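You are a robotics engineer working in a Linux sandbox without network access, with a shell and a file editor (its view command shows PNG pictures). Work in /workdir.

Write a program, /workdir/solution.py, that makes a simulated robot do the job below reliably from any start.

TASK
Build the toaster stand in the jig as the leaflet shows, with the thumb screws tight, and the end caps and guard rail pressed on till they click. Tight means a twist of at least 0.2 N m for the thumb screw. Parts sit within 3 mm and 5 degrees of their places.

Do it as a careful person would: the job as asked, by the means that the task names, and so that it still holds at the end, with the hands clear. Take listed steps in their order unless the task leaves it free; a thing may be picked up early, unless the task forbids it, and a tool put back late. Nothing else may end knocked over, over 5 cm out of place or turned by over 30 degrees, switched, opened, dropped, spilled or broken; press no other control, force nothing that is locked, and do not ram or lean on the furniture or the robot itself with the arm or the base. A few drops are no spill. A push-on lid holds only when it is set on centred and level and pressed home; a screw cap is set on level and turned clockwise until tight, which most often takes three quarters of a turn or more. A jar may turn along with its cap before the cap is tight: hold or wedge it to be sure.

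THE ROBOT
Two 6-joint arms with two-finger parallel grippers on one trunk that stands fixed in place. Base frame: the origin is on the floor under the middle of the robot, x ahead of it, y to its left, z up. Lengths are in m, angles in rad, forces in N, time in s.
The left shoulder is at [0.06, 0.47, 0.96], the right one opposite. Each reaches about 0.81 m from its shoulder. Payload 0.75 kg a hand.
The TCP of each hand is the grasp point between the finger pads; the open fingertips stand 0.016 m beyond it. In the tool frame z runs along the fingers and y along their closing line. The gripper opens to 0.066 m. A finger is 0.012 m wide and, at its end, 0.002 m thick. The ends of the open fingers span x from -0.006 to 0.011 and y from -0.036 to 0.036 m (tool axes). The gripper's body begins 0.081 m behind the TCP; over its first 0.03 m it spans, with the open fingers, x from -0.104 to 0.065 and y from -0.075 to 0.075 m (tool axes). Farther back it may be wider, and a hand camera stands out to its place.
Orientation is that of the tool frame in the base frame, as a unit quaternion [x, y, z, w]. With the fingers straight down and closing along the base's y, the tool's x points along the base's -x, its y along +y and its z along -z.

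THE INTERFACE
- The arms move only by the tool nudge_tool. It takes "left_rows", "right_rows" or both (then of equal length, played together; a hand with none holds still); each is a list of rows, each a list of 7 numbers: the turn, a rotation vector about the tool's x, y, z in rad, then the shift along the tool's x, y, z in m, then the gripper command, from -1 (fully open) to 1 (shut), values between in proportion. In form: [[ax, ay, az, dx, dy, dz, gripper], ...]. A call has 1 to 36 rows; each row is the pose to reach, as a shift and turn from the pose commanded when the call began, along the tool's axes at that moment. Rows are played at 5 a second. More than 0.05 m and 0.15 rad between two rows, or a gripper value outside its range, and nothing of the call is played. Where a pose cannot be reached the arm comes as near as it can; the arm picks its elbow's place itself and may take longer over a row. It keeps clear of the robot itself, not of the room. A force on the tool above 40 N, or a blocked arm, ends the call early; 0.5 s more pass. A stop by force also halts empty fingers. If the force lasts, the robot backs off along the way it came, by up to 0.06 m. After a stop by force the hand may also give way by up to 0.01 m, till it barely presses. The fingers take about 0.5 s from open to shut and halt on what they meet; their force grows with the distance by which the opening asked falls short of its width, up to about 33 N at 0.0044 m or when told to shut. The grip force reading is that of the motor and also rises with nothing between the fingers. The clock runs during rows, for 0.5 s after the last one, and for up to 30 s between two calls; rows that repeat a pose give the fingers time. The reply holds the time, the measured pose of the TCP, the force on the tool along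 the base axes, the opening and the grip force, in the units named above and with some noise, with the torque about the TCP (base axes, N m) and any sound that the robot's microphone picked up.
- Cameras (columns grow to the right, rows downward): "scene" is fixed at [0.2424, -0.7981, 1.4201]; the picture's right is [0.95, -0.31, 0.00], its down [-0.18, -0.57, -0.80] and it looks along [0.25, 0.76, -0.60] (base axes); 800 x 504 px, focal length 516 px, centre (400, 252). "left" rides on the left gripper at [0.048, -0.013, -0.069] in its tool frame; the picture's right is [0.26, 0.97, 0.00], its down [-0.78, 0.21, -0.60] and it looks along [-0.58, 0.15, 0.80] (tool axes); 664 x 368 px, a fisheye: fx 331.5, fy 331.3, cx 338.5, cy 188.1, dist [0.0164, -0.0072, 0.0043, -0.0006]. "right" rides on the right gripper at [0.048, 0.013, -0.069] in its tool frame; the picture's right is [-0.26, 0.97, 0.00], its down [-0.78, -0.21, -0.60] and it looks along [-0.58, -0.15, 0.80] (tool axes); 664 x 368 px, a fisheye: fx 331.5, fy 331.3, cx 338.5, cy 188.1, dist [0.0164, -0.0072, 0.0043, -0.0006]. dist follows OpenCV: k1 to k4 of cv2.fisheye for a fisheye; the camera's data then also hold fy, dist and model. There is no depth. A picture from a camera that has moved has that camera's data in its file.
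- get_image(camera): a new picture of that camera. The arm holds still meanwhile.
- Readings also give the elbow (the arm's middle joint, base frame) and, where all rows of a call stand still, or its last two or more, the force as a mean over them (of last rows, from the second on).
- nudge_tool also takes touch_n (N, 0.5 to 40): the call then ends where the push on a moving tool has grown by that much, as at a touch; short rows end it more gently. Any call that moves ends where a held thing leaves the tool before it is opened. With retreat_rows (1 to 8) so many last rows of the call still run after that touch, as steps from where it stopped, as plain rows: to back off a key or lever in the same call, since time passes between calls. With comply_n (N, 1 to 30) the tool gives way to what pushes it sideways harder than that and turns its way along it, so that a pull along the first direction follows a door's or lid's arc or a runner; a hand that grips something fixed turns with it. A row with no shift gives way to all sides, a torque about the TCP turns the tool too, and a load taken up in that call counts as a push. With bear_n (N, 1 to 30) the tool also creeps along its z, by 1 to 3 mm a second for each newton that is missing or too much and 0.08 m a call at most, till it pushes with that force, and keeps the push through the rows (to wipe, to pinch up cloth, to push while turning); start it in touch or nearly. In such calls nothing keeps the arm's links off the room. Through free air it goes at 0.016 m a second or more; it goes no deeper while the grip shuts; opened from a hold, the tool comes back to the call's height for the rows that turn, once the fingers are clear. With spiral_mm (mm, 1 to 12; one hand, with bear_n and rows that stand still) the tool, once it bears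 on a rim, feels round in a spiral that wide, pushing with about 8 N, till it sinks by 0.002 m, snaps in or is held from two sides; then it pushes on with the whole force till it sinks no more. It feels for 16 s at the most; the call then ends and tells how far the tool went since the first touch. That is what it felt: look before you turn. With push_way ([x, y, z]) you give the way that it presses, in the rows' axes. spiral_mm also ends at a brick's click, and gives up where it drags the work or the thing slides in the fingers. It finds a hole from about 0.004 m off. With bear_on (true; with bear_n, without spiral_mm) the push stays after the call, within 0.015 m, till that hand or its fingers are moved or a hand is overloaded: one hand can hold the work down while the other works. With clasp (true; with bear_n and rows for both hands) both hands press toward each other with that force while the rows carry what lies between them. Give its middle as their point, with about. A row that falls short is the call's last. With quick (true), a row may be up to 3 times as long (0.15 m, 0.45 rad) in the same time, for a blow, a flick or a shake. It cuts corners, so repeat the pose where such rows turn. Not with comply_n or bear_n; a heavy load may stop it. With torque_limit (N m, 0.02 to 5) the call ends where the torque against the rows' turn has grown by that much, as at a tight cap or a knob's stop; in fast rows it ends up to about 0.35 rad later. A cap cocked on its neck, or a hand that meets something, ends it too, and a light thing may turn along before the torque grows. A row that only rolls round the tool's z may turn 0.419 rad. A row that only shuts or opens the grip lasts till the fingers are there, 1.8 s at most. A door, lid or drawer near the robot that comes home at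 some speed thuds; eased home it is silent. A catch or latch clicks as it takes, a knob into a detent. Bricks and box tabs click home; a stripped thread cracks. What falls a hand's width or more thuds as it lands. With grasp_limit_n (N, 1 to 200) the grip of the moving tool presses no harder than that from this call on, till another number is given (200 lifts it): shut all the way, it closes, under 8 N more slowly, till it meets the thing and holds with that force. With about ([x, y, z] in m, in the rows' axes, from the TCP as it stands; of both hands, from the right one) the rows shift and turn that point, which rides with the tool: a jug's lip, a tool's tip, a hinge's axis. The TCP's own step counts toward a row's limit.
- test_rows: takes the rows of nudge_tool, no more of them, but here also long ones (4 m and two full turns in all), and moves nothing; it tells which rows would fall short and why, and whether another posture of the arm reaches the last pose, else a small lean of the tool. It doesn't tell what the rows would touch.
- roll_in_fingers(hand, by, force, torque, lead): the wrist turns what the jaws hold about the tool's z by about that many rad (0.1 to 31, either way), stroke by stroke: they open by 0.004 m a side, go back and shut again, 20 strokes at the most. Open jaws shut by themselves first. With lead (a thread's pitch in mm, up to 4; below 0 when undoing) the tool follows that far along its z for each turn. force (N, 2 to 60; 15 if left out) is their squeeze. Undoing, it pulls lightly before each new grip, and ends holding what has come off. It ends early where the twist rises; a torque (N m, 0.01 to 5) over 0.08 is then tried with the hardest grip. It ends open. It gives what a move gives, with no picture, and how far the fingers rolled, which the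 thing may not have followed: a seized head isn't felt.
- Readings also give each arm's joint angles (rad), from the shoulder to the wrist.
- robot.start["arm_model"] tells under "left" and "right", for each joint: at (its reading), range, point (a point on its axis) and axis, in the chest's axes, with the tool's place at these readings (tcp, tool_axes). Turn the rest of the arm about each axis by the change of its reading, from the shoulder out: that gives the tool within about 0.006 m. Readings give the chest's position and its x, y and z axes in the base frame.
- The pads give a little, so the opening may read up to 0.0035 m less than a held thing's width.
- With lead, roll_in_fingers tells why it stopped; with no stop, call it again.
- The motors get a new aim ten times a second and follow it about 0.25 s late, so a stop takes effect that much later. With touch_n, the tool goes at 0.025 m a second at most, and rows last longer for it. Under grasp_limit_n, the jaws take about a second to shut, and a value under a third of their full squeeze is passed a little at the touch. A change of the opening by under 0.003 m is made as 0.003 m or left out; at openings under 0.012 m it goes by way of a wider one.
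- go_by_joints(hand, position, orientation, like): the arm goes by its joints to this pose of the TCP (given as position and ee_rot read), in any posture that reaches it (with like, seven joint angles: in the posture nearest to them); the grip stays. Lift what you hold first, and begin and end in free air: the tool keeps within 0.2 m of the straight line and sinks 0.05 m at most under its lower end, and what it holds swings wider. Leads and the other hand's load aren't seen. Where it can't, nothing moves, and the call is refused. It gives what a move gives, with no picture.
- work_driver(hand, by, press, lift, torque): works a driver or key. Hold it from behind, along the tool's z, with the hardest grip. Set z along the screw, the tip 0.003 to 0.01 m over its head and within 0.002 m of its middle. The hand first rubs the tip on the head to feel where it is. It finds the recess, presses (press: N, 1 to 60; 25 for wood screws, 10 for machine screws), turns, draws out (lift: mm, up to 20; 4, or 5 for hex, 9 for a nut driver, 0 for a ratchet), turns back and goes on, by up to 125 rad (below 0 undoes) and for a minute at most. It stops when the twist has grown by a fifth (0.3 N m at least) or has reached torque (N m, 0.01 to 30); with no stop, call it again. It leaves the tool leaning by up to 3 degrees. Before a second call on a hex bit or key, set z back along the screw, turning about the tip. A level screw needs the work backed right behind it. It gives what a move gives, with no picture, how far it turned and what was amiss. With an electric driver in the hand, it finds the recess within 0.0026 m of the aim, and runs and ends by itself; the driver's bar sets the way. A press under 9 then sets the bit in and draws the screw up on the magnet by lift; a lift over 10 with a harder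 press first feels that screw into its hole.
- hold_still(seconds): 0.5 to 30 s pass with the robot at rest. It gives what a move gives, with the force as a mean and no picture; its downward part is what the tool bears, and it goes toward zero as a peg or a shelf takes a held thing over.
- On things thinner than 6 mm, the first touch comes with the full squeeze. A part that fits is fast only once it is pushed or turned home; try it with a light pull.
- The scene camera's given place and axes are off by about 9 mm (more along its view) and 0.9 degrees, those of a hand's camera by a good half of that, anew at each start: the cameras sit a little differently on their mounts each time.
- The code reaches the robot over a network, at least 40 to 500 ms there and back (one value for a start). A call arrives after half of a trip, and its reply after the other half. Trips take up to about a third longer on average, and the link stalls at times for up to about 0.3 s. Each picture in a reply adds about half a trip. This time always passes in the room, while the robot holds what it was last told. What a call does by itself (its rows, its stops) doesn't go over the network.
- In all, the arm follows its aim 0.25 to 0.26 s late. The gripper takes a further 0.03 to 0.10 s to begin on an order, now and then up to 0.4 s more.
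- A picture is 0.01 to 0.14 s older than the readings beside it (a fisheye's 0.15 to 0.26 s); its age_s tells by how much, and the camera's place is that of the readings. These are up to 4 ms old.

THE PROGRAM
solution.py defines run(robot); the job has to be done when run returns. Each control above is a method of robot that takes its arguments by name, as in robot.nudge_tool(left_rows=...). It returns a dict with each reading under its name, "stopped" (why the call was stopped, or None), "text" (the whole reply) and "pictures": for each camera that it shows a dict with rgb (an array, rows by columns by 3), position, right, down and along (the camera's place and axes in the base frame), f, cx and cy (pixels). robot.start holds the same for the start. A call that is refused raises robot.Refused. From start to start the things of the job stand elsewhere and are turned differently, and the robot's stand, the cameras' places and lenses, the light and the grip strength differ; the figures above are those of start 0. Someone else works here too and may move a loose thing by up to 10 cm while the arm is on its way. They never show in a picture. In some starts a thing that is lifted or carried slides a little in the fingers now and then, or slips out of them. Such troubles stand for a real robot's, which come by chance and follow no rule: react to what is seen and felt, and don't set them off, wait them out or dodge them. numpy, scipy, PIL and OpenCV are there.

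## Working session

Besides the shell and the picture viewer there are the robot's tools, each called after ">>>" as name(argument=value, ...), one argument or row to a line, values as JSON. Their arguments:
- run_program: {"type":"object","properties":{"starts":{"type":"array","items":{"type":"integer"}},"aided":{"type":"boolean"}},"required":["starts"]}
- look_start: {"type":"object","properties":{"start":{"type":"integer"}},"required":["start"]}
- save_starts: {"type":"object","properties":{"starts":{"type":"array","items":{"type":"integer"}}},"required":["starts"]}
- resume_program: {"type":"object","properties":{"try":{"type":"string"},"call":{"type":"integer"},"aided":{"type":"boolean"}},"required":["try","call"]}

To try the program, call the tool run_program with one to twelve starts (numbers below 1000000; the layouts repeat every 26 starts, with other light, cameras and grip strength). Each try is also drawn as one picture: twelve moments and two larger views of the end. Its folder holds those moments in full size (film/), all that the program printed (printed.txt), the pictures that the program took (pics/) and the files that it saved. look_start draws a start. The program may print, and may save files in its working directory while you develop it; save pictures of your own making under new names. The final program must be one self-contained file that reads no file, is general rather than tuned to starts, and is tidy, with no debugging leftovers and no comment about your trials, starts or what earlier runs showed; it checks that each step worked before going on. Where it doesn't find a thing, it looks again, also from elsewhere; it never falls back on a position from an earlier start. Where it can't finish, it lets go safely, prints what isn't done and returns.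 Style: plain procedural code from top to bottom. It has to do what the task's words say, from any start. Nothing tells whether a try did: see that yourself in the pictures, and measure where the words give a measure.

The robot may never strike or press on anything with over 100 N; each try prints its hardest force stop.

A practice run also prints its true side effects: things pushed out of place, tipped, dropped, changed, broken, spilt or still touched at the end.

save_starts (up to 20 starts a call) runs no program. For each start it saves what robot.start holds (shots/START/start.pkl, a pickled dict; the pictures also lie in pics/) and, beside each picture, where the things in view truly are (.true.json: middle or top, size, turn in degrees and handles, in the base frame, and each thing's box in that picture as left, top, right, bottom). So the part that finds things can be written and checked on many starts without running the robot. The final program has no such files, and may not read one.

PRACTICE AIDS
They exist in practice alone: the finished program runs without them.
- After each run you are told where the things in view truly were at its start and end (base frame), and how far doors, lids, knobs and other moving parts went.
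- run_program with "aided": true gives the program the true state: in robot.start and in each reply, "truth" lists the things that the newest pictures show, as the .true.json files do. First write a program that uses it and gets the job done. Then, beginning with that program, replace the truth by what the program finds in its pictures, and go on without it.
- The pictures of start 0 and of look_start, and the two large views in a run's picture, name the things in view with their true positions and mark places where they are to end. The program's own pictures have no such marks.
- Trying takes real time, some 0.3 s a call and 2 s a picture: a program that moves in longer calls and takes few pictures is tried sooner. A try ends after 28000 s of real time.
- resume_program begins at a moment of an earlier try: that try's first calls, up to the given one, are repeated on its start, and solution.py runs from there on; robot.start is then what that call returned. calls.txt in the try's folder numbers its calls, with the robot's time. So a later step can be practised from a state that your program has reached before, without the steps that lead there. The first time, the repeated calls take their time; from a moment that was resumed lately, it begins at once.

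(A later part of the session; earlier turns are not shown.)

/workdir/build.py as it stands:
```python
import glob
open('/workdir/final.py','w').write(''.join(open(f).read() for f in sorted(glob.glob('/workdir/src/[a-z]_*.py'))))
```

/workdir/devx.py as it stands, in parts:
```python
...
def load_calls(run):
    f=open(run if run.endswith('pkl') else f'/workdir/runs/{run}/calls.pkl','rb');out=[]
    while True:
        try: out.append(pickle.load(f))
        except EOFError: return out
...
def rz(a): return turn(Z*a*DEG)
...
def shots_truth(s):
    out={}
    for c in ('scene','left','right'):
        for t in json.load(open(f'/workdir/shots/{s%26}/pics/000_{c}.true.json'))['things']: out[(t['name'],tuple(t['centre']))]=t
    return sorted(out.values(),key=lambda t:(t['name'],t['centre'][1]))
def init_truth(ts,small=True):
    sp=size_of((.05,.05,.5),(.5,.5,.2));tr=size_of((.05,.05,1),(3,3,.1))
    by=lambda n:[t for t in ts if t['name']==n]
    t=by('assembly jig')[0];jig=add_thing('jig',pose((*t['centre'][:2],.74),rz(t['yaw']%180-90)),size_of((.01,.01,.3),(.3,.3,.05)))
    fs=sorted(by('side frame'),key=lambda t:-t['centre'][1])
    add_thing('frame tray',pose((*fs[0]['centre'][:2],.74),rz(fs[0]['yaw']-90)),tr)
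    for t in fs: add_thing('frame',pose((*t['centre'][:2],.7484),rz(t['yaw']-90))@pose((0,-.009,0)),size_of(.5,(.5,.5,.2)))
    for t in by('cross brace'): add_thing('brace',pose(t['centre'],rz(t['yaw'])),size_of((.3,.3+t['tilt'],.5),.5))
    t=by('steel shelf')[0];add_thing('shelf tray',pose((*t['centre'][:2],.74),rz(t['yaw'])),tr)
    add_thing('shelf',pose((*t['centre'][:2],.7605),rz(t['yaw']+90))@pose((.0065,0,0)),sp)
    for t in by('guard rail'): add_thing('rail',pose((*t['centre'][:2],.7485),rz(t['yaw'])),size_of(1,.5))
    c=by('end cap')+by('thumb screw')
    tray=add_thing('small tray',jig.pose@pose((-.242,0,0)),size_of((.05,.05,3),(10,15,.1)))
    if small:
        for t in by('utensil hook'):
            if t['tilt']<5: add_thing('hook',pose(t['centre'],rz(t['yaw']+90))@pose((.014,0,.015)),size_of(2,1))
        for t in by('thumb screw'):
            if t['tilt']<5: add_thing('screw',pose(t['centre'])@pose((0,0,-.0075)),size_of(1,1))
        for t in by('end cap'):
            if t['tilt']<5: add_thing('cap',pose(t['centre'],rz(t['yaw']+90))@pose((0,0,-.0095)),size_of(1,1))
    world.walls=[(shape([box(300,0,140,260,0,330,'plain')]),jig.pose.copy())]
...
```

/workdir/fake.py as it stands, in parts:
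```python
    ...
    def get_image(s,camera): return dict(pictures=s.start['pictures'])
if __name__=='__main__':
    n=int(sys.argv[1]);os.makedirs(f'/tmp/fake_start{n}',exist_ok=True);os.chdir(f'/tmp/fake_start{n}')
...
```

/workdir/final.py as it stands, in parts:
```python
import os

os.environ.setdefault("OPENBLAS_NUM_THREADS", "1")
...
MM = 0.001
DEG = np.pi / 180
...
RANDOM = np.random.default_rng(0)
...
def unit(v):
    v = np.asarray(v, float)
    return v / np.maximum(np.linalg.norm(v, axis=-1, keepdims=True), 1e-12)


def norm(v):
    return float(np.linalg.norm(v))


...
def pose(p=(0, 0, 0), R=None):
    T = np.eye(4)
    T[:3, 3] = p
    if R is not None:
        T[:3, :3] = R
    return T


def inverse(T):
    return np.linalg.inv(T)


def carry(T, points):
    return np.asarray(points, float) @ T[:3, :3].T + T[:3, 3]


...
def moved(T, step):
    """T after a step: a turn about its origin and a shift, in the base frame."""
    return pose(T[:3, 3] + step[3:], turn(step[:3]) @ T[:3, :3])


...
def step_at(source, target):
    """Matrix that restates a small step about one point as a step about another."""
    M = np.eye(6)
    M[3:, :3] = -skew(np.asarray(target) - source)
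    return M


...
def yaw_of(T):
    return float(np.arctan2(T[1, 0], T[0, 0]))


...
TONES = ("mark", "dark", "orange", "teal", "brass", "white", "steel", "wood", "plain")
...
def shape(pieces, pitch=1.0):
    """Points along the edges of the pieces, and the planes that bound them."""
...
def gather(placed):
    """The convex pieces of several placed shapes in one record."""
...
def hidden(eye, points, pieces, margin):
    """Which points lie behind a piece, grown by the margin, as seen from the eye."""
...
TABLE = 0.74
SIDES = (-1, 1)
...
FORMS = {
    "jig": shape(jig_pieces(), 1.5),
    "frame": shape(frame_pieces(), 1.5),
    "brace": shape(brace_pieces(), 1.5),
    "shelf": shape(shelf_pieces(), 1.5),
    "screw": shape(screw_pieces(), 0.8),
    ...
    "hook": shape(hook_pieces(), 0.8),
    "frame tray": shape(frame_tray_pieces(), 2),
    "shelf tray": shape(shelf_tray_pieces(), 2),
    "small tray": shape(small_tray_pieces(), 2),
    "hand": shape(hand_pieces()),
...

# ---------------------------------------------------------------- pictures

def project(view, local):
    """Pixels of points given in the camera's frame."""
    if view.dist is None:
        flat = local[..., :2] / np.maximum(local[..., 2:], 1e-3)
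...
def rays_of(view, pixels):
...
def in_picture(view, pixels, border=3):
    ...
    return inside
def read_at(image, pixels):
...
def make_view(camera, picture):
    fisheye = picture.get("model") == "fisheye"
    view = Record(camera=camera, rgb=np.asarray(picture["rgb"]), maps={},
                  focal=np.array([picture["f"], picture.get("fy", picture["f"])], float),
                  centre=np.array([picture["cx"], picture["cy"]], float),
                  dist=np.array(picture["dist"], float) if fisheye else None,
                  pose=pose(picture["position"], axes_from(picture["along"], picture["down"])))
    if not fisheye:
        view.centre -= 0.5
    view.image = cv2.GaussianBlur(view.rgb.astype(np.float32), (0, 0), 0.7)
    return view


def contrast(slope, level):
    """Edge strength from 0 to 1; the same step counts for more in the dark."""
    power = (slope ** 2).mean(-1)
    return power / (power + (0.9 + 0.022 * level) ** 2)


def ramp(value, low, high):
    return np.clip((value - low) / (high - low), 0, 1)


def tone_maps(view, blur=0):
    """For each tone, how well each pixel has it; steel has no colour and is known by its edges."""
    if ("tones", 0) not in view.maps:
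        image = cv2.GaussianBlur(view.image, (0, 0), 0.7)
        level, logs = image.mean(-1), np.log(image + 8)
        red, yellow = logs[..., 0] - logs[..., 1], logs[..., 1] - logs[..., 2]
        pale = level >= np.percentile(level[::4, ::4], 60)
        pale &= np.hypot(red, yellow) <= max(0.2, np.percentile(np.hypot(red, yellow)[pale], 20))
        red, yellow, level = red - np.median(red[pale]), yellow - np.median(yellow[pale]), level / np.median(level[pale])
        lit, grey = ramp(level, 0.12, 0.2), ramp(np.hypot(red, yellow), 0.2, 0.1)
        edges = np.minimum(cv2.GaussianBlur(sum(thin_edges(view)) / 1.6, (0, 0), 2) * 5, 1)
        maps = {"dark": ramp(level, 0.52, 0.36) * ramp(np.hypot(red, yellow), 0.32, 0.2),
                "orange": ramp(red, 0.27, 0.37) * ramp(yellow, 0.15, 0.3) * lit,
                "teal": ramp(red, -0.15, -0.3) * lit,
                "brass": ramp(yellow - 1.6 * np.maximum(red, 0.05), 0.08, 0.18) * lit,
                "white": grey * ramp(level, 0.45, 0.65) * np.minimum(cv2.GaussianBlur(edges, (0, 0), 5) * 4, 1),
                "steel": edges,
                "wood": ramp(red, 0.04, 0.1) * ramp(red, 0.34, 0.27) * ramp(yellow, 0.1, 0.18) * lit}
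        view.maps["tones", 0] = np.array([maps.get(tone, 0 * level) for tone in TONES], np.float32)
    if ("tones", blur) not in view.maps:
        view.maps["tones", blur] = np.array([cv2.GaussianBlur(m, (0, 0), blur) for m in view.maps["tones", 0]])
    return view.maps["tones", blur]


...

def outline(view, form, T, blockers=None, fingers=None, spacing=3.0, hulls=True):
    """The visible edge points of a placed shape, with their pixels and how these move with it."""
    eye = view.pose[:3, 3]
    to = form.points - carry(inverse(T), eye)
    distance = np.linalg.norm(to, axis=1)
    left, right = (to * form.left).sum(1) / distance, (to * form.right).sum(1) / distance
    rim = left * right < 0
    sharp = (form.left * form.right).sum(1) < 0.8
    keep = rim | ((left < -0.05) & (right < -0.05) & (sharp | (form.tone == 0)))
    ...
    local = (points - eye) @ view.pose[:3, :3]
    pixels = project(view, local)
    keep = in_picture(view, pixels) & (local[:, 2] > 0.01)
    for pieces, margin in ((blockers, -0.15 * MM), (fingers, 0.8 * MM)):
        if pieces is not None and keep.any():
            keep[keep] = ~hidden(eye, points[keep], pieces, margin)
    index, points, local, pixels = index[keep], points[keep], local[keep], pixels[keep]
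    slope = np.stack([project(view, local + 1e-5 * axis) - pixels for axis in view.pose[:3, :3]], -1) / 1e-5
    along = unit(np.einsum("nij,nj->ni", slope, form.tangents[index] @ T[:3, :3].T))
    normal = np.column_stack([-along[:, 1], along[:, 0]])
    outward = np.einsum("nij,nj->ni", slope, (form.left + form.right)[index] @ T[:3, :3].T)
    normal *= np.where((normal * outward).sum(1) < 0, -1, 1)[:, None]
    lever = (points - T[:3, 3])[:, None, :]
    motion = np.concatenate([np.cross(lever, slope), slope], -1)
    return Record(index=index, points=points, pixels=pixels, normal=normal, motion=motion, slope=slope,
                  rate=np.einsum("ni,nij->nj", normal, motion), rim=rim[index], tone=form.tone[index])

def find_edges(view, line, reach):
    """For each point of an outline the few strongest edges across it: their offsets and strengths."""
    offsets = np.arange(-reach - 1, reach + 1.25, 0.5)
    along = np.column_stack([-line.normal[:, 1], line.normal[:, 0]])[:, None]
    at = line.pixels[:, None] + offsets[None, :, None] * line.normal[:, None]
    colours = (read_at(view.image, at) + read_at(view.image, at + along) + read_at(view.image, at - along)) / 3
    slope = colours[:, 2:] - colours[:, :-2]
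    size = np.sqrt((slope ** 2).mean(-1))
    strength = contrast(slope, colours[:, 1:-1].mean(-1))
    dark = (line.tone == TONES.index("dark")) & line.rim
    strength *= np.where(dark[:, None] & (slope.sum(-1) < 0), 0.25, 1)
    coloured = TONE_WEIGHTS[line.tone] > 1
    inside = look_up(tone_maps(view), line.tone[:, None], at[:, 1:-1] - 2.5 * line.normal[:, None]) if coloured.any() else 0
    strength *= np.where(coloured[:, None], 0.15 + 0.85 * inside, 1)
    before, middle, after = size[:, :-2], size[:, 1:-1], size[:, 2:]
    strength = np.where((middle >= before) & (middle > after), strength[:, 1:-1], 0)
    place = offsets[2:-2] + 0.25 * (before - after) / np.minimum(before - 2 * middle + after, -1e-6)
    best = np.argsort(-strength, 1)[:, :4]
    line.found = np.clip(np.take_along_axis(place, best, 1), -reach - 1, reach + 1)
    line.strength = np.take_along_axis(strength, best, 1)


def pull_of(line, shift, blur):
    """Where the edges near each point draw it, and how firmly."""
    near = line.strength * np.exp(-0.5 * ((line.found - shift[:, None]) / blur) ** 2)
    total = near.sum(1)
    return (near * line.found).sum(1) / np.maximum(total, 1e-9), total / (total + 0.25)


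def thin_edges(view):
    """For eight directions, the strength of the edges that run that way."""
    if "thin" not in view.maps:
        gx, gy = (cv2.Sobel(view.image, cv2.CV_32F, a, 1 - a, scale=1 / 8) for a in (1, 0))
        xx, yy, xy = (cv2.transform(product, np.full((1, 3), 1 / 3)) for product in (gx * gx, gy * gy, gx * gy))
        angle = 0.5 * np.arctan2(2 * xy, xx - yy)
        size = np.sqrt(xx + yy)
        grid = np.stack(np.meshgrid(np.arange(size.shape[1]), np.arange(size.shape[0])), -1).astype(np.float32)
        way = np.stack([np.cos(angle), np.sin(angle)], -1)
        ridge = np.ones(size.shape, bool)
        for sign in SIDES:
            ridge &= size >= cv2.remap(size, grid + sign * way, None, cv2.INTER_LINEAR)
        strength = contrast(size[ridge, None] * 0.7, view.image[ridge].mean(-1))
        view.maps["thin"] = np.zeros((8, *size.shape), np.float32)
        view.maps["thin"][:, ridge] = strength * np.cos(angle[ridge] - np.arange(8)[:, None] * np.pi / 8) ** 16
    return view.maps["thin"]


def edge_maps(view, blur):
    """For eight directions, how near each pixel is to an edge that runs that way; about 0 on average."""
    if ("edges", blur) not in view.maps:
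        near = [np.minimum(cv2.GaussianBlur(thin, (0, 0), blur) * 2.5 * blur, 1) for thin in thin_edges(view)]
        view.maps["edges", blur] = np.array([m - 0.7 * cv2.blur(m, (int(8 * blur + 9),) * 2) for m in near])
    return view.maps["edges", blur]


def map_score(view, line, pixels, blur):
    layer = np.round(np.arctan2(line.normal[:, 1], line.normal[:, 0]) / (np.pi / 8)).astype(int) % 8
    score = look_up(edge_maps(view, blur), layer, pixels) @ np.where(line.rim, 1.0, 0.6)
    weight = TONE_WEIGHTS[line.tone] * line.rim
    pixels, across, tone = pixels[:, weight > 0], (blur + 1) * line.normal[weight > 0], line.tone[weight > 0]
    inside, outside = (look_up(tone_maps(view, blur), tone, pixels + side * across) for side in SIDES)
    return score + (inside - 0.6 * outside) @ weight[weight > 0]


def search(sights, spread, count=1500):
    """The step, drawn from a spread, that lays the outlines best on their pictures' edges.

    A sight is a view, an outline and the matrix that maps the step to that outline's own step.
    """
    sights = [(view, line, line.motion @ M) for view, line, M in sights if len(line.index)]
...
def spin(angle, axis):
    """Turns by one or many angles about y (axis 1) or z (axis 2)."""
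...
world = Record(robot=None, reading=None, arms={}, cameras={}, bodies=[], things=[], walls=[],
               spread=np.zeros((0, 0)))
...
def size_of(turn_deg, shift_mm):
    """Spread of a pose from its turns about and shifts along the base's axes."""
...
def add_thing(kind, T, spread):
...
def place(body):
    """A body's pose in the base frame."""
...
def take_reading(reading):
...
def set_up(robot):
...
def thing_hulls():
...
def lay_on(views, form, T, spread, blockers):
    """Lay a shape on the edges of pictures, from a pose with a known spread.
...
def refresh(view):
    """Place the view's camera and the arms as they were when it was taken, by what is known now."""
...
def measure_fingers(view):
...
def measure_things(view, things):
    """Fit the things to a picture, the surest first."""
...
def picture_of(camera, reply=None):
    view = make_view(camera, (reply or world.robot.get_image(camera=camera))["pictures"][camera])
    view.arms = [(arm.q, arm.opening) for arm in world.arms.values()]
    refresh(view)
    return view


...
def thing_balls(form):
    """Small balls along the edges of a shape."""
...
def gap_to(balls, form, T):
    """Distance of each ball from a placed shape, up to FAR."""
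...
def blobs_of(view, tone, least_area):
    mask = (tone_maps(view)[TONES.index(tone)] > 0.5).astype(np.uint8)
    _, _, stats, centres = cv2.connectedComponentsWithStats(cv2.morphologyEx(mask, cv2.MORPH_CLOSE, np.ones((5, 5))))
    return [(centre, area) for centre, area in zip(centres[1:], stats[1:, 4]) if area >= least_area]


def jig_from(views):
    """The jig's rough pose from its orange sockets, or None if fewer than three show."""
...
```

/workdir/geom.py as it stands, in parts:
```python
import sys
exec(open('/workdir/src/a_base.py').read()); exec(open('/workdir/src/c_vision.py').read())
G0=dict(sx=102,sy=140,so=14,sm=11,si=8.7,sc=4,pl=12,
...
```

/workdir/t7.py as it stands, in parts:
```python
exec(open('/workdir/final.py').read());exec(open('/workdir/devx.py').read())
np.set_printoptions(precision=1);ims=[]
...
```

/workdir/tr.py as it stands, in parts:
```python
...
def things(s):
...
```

```bash
cd /workdir; python - <<'E'
p='src/c_vision.py';s=open(p).read()
s=s.replace('rgb=np.asarray(picture["rgb"]), maps={},','rgb=np.asarray(picture["rgb"]), number=next(NUMBERS),')
s=s.replace('''    view.image = cv2.GaussianBlur(view.rgb.astype(np.float32), (0, 0), 0.7)
    return view
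''','''    return view


def kept(make):
    """Keep the latest maps that a function has made of pictures."""
    def fetch(view, *details):
        key = (make, view.number, *details)
        MAPS[key] = MAPS.pop(key) if key in MAPS else make(view, *details)
        while sum(maps.nbytes for maps in MAPS.values()) > 70e6:
            del MAPS[next(iter(MAPS))]
        return MAPS[key]
    return fetch


def packed(maps):
    return np.array([np.round(m * 100).astype(np.int8) for m in maps])


def blurred(image, blur):
    return cv2.GaussianBlur(image.astype(np.float32), (0, 0), blur)


@kept
def image_of(view):
    return blurred(view.rgb, 0.7)
''')
s=s.replace('''# ---------------------------------------------------------------- pictures
''','''# ---------------------------------------------------------------- pictures

MAPS, NUMBERS = {}, itertools.count()

''')
a=s.index('def tone_maps');b=s.index('def outline')
s=s[:a]+'''@kept
def thin_edges(view):
    """For eight directions, the strength of the edges that run that way, in hundredths."""
    image = image_of(view)
    gx, gy = (cv2.Sobel(image, cv2.CV_32F, a, 1 - a, scale=1 / 8) for a in (1, 0))
    xx, yy, xy = (cv2.transform(product, np.full((1, 3), 1 / 3)) for product in (gx * gx, gy * gy, gx * gy))
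    angle, size = 0.5 * np.arctan2(2 * xy, xx - yy), np.sqrt(xx + yy)
    grid = np.stack(np.meshgrid(np.arange(size.shape[1]), np.arange(size.shape[0])), -1).astype(np.float32)
    way = np.stack([np.cos(angle), np.sin(angle)], -1)
    ridge = size > 0.5
    for sign in SIDES:
        ridge &= size >= cv2.remap(size, grid + sign * way, None, cv2.INTER_LINEAR)
    strength = contrast(size[ridge, None] * 0.7, image[ridge].mean(-1))
    maps = np.zeros((8, *size.shape), np.int8)
    maps[:, ridge] = packed(strength * np.cos(angle[ridge] - np.arange(8)[:, None] * np.pi / 8) ** 16)
    return maps


@kept
def edge_maps(view, blur):
    """For eight directions, how near each pixel is to an edge that runs that way; about 0 on average."""
    near = [np.minimum(blurred(thin, blur) * 0.025 * blur, 1) for thin in thin_edges(view)]
    return packed(m - 0.7 * cv2.blur(m, (int(8 * blur + 9),) * 2) for m in near)


@kept
def tone_maps(view, blur):
    """For each tone, how well each pixel has it; steel has no colour and is known by its edges."""
    if blur:
        return packed(blurred(m, blur) / 100 for m in tone_maps(view, 0))
    image = blurred(view.rgb, 1)
    level, logs = cv2.transform(image, np.full((1, 3), 1 / 3)), np.log(image + 8)
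    red, yellow = logs[..., 0] - logs[..., 1], logs[..., 1] - logs[..., 2]
    few = np.stack([red, yellow, level], -1)[::5, ::5].reshape(-1, 3)
    few = few[few[:, 2] >= np.percentile(few[:, 2], 60)]
    colour = np.hypot(few[:, 0], few[:, 1])
    pale = np.median(few[colour <= max(0.2, np.percentile(colour, 20))], 0)
    red, yellow, level = red - pale[0], yellow - pale[1], level / max(pale[2], 1)
    lit, colour = ramp(level, 0.12, 0.2), np.hypot(red, yellow)
    edges = np.minimum(blurred(thin_edges(view).sum(0), 2) / 32, 1)
    maps = {"dark": ramp(level, 0.52, 0.36) * ramp(colour, 0.32, 0.2),
            "orange": ramp(red, 0.27, 0.37) * ramp(yellow, 0.15, 0.3) * lit,
            "teal": ramp(red, -0.15, -0.3) * lit,
            "brass": ramp(yellow - 1.6 * np.maximum(red, 0.05), 0.08, 0.18) * lit,
            "white": ramp(colour, 0.2, 0.1) * ramp(level, 0.45, 0.65) * np.minimum(blurred(edges, 5) * 4, 1),
            "steel": edges,
            "wood": ramp(red, 0.04, 0.1) * ramp(red, 0.34, 0.27) * ramp(yellow, 0.1, 0.18) * lit}
    return packed(maps.get(tone, 0 * level) for tone in TONES)


def look_up(maps, layer, pixels):
    u = np.clip(pixels[..., 0] + 0.5, 0, maps.shape[2] - 1).astype(np.int32)
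    v = np.clip(pixels[..., 1] + 0.5, 0, maps.shape[1] - 1).astype(np.int32)
    return maps.ravel()[(layer * maps.shape[1] + v) * maps.shape[2] + u] * np.float32(0.01)


'''+s[b:]
a=s.index('def thin_edges',s.index('def pull_of'));b=s.index('def map_score')
s=s[:a]+s[b:]
s=s.replace('colours = (read_at(view.image, at) + read_at(view.image, at + along) + read_at(view.image, at - along)) / 3','colours = sum(read_at(image_of(view), at + side * along) for side in (-1, 0, 1)) / 3').replace('tone_maps(view)','tone_maps(view, 0)')
open(p,'w').write(s)
p='src/h_look.py';s=open(p).read();s=s.replace('tone_maps(view)[TONES.index(tone)] > 0.5','tone_maps(view, 0)[TONES.index(tone)] > 50');open(p,'w').write(s)
p='src/a_base.py';s=open(p).read();s=s.replace('import os\n','import itertools\nimport os\n');open(p,'w').write(s)
E
cat > src/i_find.py <<'E'


# ---------------------------------------------------------------- finding things

CUES = {"frame": ("dark",), "shelf": ("dark",), "brace": ("dark",), "rail": ("steel",), "cap": ("teal",),
        "screw": ("brass", "steel"), "hook": ("white", "steel"), "frame tray": ("wood",), "shelf tray": ("wood",),
        "small tray": ("wood",)}
COUNTS = {"frame": 2, "shelf": 1, "brace": 3, "rail": 1, "frame tray": 1, "shelf tray": 1, "small tray": 1, "cap": 4,
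          "screw": 4, "hook": 5}
SMALL = ("cap", "screw", "hook")


@kept
def open_sight(view):
    """Where the picture is not covered by the robot's own arms."""
    refresh(view)
    height, width = view.rgb.shape[:2]
    pixels = np.stack(np.meshgrid(np.arange(2, width, 4), np.arange(2, height, 4)), -1)
    eye, flat = view.pose[:3, 3], pixels.reshape(-1, 2)
    clear = in_picture(view, flat, 0) & ~hidden(eye, eye + 1.5 * rays_of(view, flat), view.hulls, 1.5 * MM)
    return clear.reshape(1, *pixels.shape[:2]).astype(np.int8) * 100


def evidence(views, points, tones, blur):
    """How surely there is something of its tone at each point: all views that have it in sight should agree."""
    doubt, count = 0, 0
    for view in views:
        local = (points - view.pose[:3, 3].astype(np.float32)) @ view.pose[:3, :3].astype(np.float32)
        pixels = project(view, local)
        seen = look_up(open_sight(view), 0, pixels / 4 - 0.5) * (in_picture(view, pixels) & (local[..., 2] > 0.03))
        doubt = doubt + seen * (1 - look_up(tone_maps(view, blur), tones, pixels))
        count = count + seen
    return np.exp(-3 * (doubt + 0.3) / (count + 0.3))


def probes_of(kind):
    """Points just inside a shape and just outside it, their tones, and what each counts for."""
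    form, probes = FORMS[kind], []
    outward = unit(form.left + form.right)
    for tone in map(TONES.index, CUES[kind]):
        for depth, weight in ((-2 * MM, 1.0), (6 * MM, -0.7)):
            points = form.points + depth * outward
            fitting = (form.tone == tone) & (form.left[:, 2] + form.right[:, 2] > -0.5 * (kind not in SMALL) - 2 * (kind in SMALL))
            if depth > 0:
                fitting &= gap_to(np.column_stack([points, 0 * points[:, 0]]), form, np.eye(4)) > 3 * MM
            chosen = RANDOM.choice(np.nonzero(fitting)[0], 24 // len(CUES[kind]) if kind in SMALL else 30)
            probes += [(*points[k], tone, weight / len(chosen) / len(CUES[kind])) for k in chosen]
    probes = np.array(probes)
    return probes[:, :3].astype(np.float32), probes[:, 3].astype(int), probes[:, 4]


def proposals(kind, views, low, high, count):
    """Poses within a box at which the tones of the pictures suggest the thing; the best first."""
    points, tones, weights = probes_of(kind)
    anchors = points[(weights > 0) & (tones == tones[0])]
    spots = RANDOM.uniform(low, high, (int(np.clip(np.prod(high - low) / 0.007 ** 3, 2e4, 2e5)), 3)).astype(np.float32)
    heat = evidence(views, spots, tones[0], 2).astype(float) ** 3
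    for thing in world.things:
        if "tray" not in kind and thing.kind in COUNTS:
            warm = np.nonzero(heat > 0.02)[0]
            heat[warm] *= gap_to(np.pad(spots[warm], ((0, 0), (0, 1))), thing.form, place(thing)) > (3 * MM if "tray" not in thing.kind else 0)
    seeds = 20000
    R = spin(RANDOM.uniform(-np.pi, np.pi, seeds), 2)
    free = RANDOM.random(seeds) < {"hook": 0.8, "screw": 0.8, "cap": 0.2}.get(kind, 0.0)
    R[free] = Rotation.random(free.sum(), rng=RANDOM).as_matrix()
    p = spots[RANDOM.choice(len(spots), seeds, p=heat / heat.sum())]
    p = p - np.einsum("nij,nj->ni", R, anchors[RANDOM.integers(len(anchors), size=seeds)])
    middle, size = points.mean(0), np.linalg.norm(points - points.mean(0), axis=1).max()
    tilt = 1.0 if kind in SMALL else 0.25 if kind == "brace" else 0.0
    for scale in (0.012, 0.01, 0.008, 0.006, 0.005, 0.004, 0.003, 0.003, 0.002, 0.002, 0):
        placed = points @ np.swapaxes(R, 1, 2).astype(np.float32) + p[:, None].astype(np.float32)
        score = evidence(views, placed, tones, 4 if scale > 0.007 else 2) @ weights
        score -= 30 * np.maximum(TABLE - placed[:, weights > 0, 2].min(1), 0)
        centres = placed.mean(1)
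        order = np.argsort(-score)
        cells = np.column_stack([np.round(centres / 0.02), np.round(R[:, :2, 0] * 1.2), np.round(R[:, 2, 2] * 1.2)])[order]
        best = order[np.sort(np.unique(cells, axis=0, return_index=True)[1])][:60 + 40 * count]
        R, p, centres, score = R[best], p[best], centres[best], score[best]
        if scale:
            noise = RANDOM.normal(size=(12 * len(best), 6)) * scale * RANDOM.uniform(0.2, 1, (12 * len(best), 1))
            noise[:len(best)] = 0
            R = Rotation.from_rotvec(noise[:, :3] * (tilt, tilt, 1) / size).as_matrix() @ np.tile(R, (12, 1, 1))
            p = np.tile(centres, (12, 1)) + noise[:, 3:] * (1, 1, 0.6) - R @ middle
    return [(pose(*both), value) for both, value in zip(zip(p, R), score)]


def apart(kind, A, B):
    """How far a thing's outline lies from itself between two poses."""
    points = thing_balls(FORMS[kind])[:, :3]
    return float(np.percentile(cdist(carry(A, points[::2]), carry(B, points)).min(1), 90))


def try_pose(kind, views, T, blockers):
    """Lay a thing on the edges of the pictures near a pose; gives the pose, how well it fits and its merit."""
    form = FORMS[kind]
    middle = form.corners.mean(0)
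    size = np.linalg.norm(form.corners - middle, axis=1).max()
    for slack in (4.0, 1.0):
        angle = slack * MM / size / DEG * (1.5 if kind in SMALL else 1)
        level = 1 if kind in SMALL or kind == "brace" else 0.1
        M = step_at(carry(T, middle), T[:3, 3])
        pieces = gather([(form, T)])
        pieces = Record(**{name: np.concatenate([value, getattr(blockers, name)]) for name, value in vars(pieces).items()})
        step, _, fit, count = lay_on(views, form, T, M @ size_of((angle * level, angle * level, angle), slack) @ M.T, pieces)
        T = moved(T, step)
    return T, fit, (fit - 0.45) * count
E
python build.py; cat > t8.py <<'E'
exec(open('/workdir/final.py').read());exec(open('/workdir/devx.py').read())
import resource
np.set_printoptions(precision=1)
def replay(run):
    calls=load_calls(run)
    class F: start=calls[0][2]
    set_up(F);views=[picture_of(c,F.start) for c in ('scene','left','right')]
    for v in views[1:]: measure_fingers(v)
    jig=add_thing('jig',jig_from(views),size_of((.02,.02,4),(20,20,.1)))
    for v in views*2: measure_things(v,[jig])
    for k,kw,r in calls[1:]:
        if k!='get_image': take_reading(r);continue
        v=picture_of(kw['camera'],r);measure_things(v,[jig]);views.append(v)
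    for v in views: measure_things(v,[jig])
    for v in views: refresh(v)
    return views
def to_truth(s):
    tr=shots_truth(s);t=[t for t in tr if t['name']=='assembly jig'][0]
    return pose((*t['centre'][:2],.74),rz(t['yaw']%180-90))@inverse(world.things[0].pose),tr
if __name__=='__main__':
  for run in sys.argv[1:]:
    t=time.time();views=replay(run);G,tr=to_truth(int(run.split('start')[1]));print(run,'%.1fs'%(time.time()-t),[round(v.fits['jig 1'][0],2) for v in views])
    wide=[v for v in views[1:13]];J=world.things[0].pose[:3,3]
    for kind,z0,z1 in (('frame',.79,.96),('shelf',.745,.79),('brace',.742,.79),('rail',.76,.83)):
        t=time.time();P=proposals(kind,wide,np.r_[J[0]-.35,J[1]-.6,z0],np.r_[J[0]+.2,J[1]+.6,z1],COUNTS[kind]);t1=time.time()-t
        seen=[]
        for T,v in P:
            if len(seen)>COUNTS[kind]+3: break
            if any(apart(kind,T,U)<.01 for U in seen): continue
            seen.append(T);t=time.time();U,fit,merit=try_pose(kind,wide[2::2],T,thing_hulls())
            print(' ',kind,'%.2f'%v,(G@T)[:3,3]*1000,'%.0f'%(yaw_of(G@T)/DEG),'->',(G@U)[:3,3]*1000,'%.1f fit %.2f merit %.0f'%(yaw_of(G@U)/DEG,fit,merit),'%.1fs %.1fs'%(t1,time.time()-t))
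    print(resource.getrusage(0).ru_maxrss/1e3,'MB')
E
python t8.py 011_start9
```

```text
011_start9 3.7s [0.84, 0.8, 0.83, 0.81, 0.87, 0.82, 0.82, 0.81, 0.87, 0.84, 0.0, 0.85, 0.71, 0.84, 0.82, 0.86, 0.9, 0.89, 0.73, 0.99]
  frame 0.29 [ 478.3 -390.3  746.6] -163 -> [ 483.4 -389.2  749.1] -165.5 fit 0.48 merit 22 16.5s 0.2s
  frame 0.29 [ 145.1 -107.9  723.6] 4 -> [ 149.2 -111.4  724.5] 3.6 fit 0.31 merit -54 16.5s 0.2s
  frame 0.28 [ 289.4 -415.1  805.9] -2 -> [ 283.9 -412.6  806.7] -0.8 fit 0.35 merit -76 16.5s 0.2s
  frame 0.28 [105.6 -95.7 790.2] -13 -> [108.7 -97.4 788.9] -13.1 fit 0.34 merit -27 16.5s 0.1s
  frame 0.28 [ 182.3 -196.9  722.4] 66 -> [ 176.1 -197.2  725.7] 66.0 fit 0.34 merit -72 16.5s 0.0s
  frame 0.28 [  95.6 -100.7  766.9] -11 -> [ 97.6 -97.  765.8] -12.6 fit 0.32 merit -35 16.5s 0.0s
  shelf 0.29 [ 67.7 -59.9 774.3] -76 -> [ 66.3 -57.4 774.2] -76.0 fit 0.34 merit -35 15.6s 0.3s
  shelf 0.29 [ 62.  -37.6 779.1] -82 -> [ 66.5 -34.3 778.7] -81.6 fit 0.39 merit -17 15.6s 0.0s
  shelf 0.29 [ 40.9 -70.2 749.4] -70 -> [ 42.8 -71.2 749.2] -70.6 fit 0.40 merit -15 15.6s 0.0s
  shelf 0.29 [445.6 290.6 758.5] -65 -> [441.5 290.7 764. ] -66.2 fit 0.30 merit -63 15.6s 0.0s
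  shelf 0.29 [454.9 245.8 751.1] -37 -> [453.7 248.4 750.2] -38.0 fit 0.30 merit -75 15.6s 0.0s
  brace 0.40 [ 491.2 -311.6  762.9] 178 -> [ 489.2 -310.6  764.9] 178.5 fit 0.92 merit 197 16.5s 0.4s
  brace 0.36 [521.9 197.2 774.4] 179 -> [522.  194.1 777.2] 179.0 fit 0.51 merit 13 16.5s 0.1s
  brace 0.35 [496.2 194.6 765.8] 2 -> [498.1 189.7 772.7] 2.1 fit 0.56 merit 25 16.5s 0.0s
  brace 0.35 [545.3 193.9 767.5] 2 -> [542.3 191.2 771.4] 1.0 fit 0.62 merit 38 16.5s 0.0s
  brace 0.35 [664.1 228.1 762.4] -89 -> [662.5 228.  771.2] -89.6 fit 0.53 merit 9 16.5s 0.0s
  brace 0.34 [672.2 232.4 756.1] -86 -> [673.4 233.7 760.4] -87.7 fit 0.52 merit 8 16.5s 0.0s
  brace 0.34 [649.4 224.  775.7] -89 -> [656.8 226.5 779.3] -87.9 fit 0.55 merit 11 16.5s 0.0s
  rail 0.27 [ 520.  -481.9  766.1] -2 -> [ 521.  -480.7  763. ] -2.4 fit 0.76 merit 55 16.1s 0.2s
  rail 0.27 [ 774.3 -100.1  790. ] 115 -> [775.1 -99.1 786.2] 114.9 fit 0.53 merit 16 16.1s 0.2s
  rail 0.27 [769.1 -98.3 819.6] -49 -> [769.4 -98.1 816.6] -48.0 fit 0.52 merit 15 16.1s 0.0s
  rail 0.26 [ 789.9 -143.6  794.5] -71 -> [ 790.9 -143.5  795.8] -71.0 fit 0.44 merit -2 16.1s 0.0s
  rail 0.26 [777.9 -85.9 811.3] -50 -> [779.4 -91.1 812. ] -50.5 fit 0.54 merit 18 16.1s 0.0s
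407.436 MB
```

```bash
cd /workdir && ls && wc -l src/*.py
```

```text
__pycache__
ba0.py
ba1.pkl
ba1.py
ba2.py
build.py
dev.py
devx.py
fake.py
final.py
fing.pkl
fing.py
fing2.py
geom.py
kin1.py
kin2.py
pics
runs
sheet.py
shots
solution.py
src
start0
t1.py
t2.py
t3.py
t4.py
t5.py
t6.py
t7.py
t8.py
tr.py
v
  229 src/a_base.py
  129 src/b_forms.py
  252 src/c_vision.py
  125 src/d_arms.py
  253 src/e_world.py
  166 src/f_plan.py
  108 src/g_move.py
   80 src/h_look.py
  106 src/i_find.py
 1448 total
```

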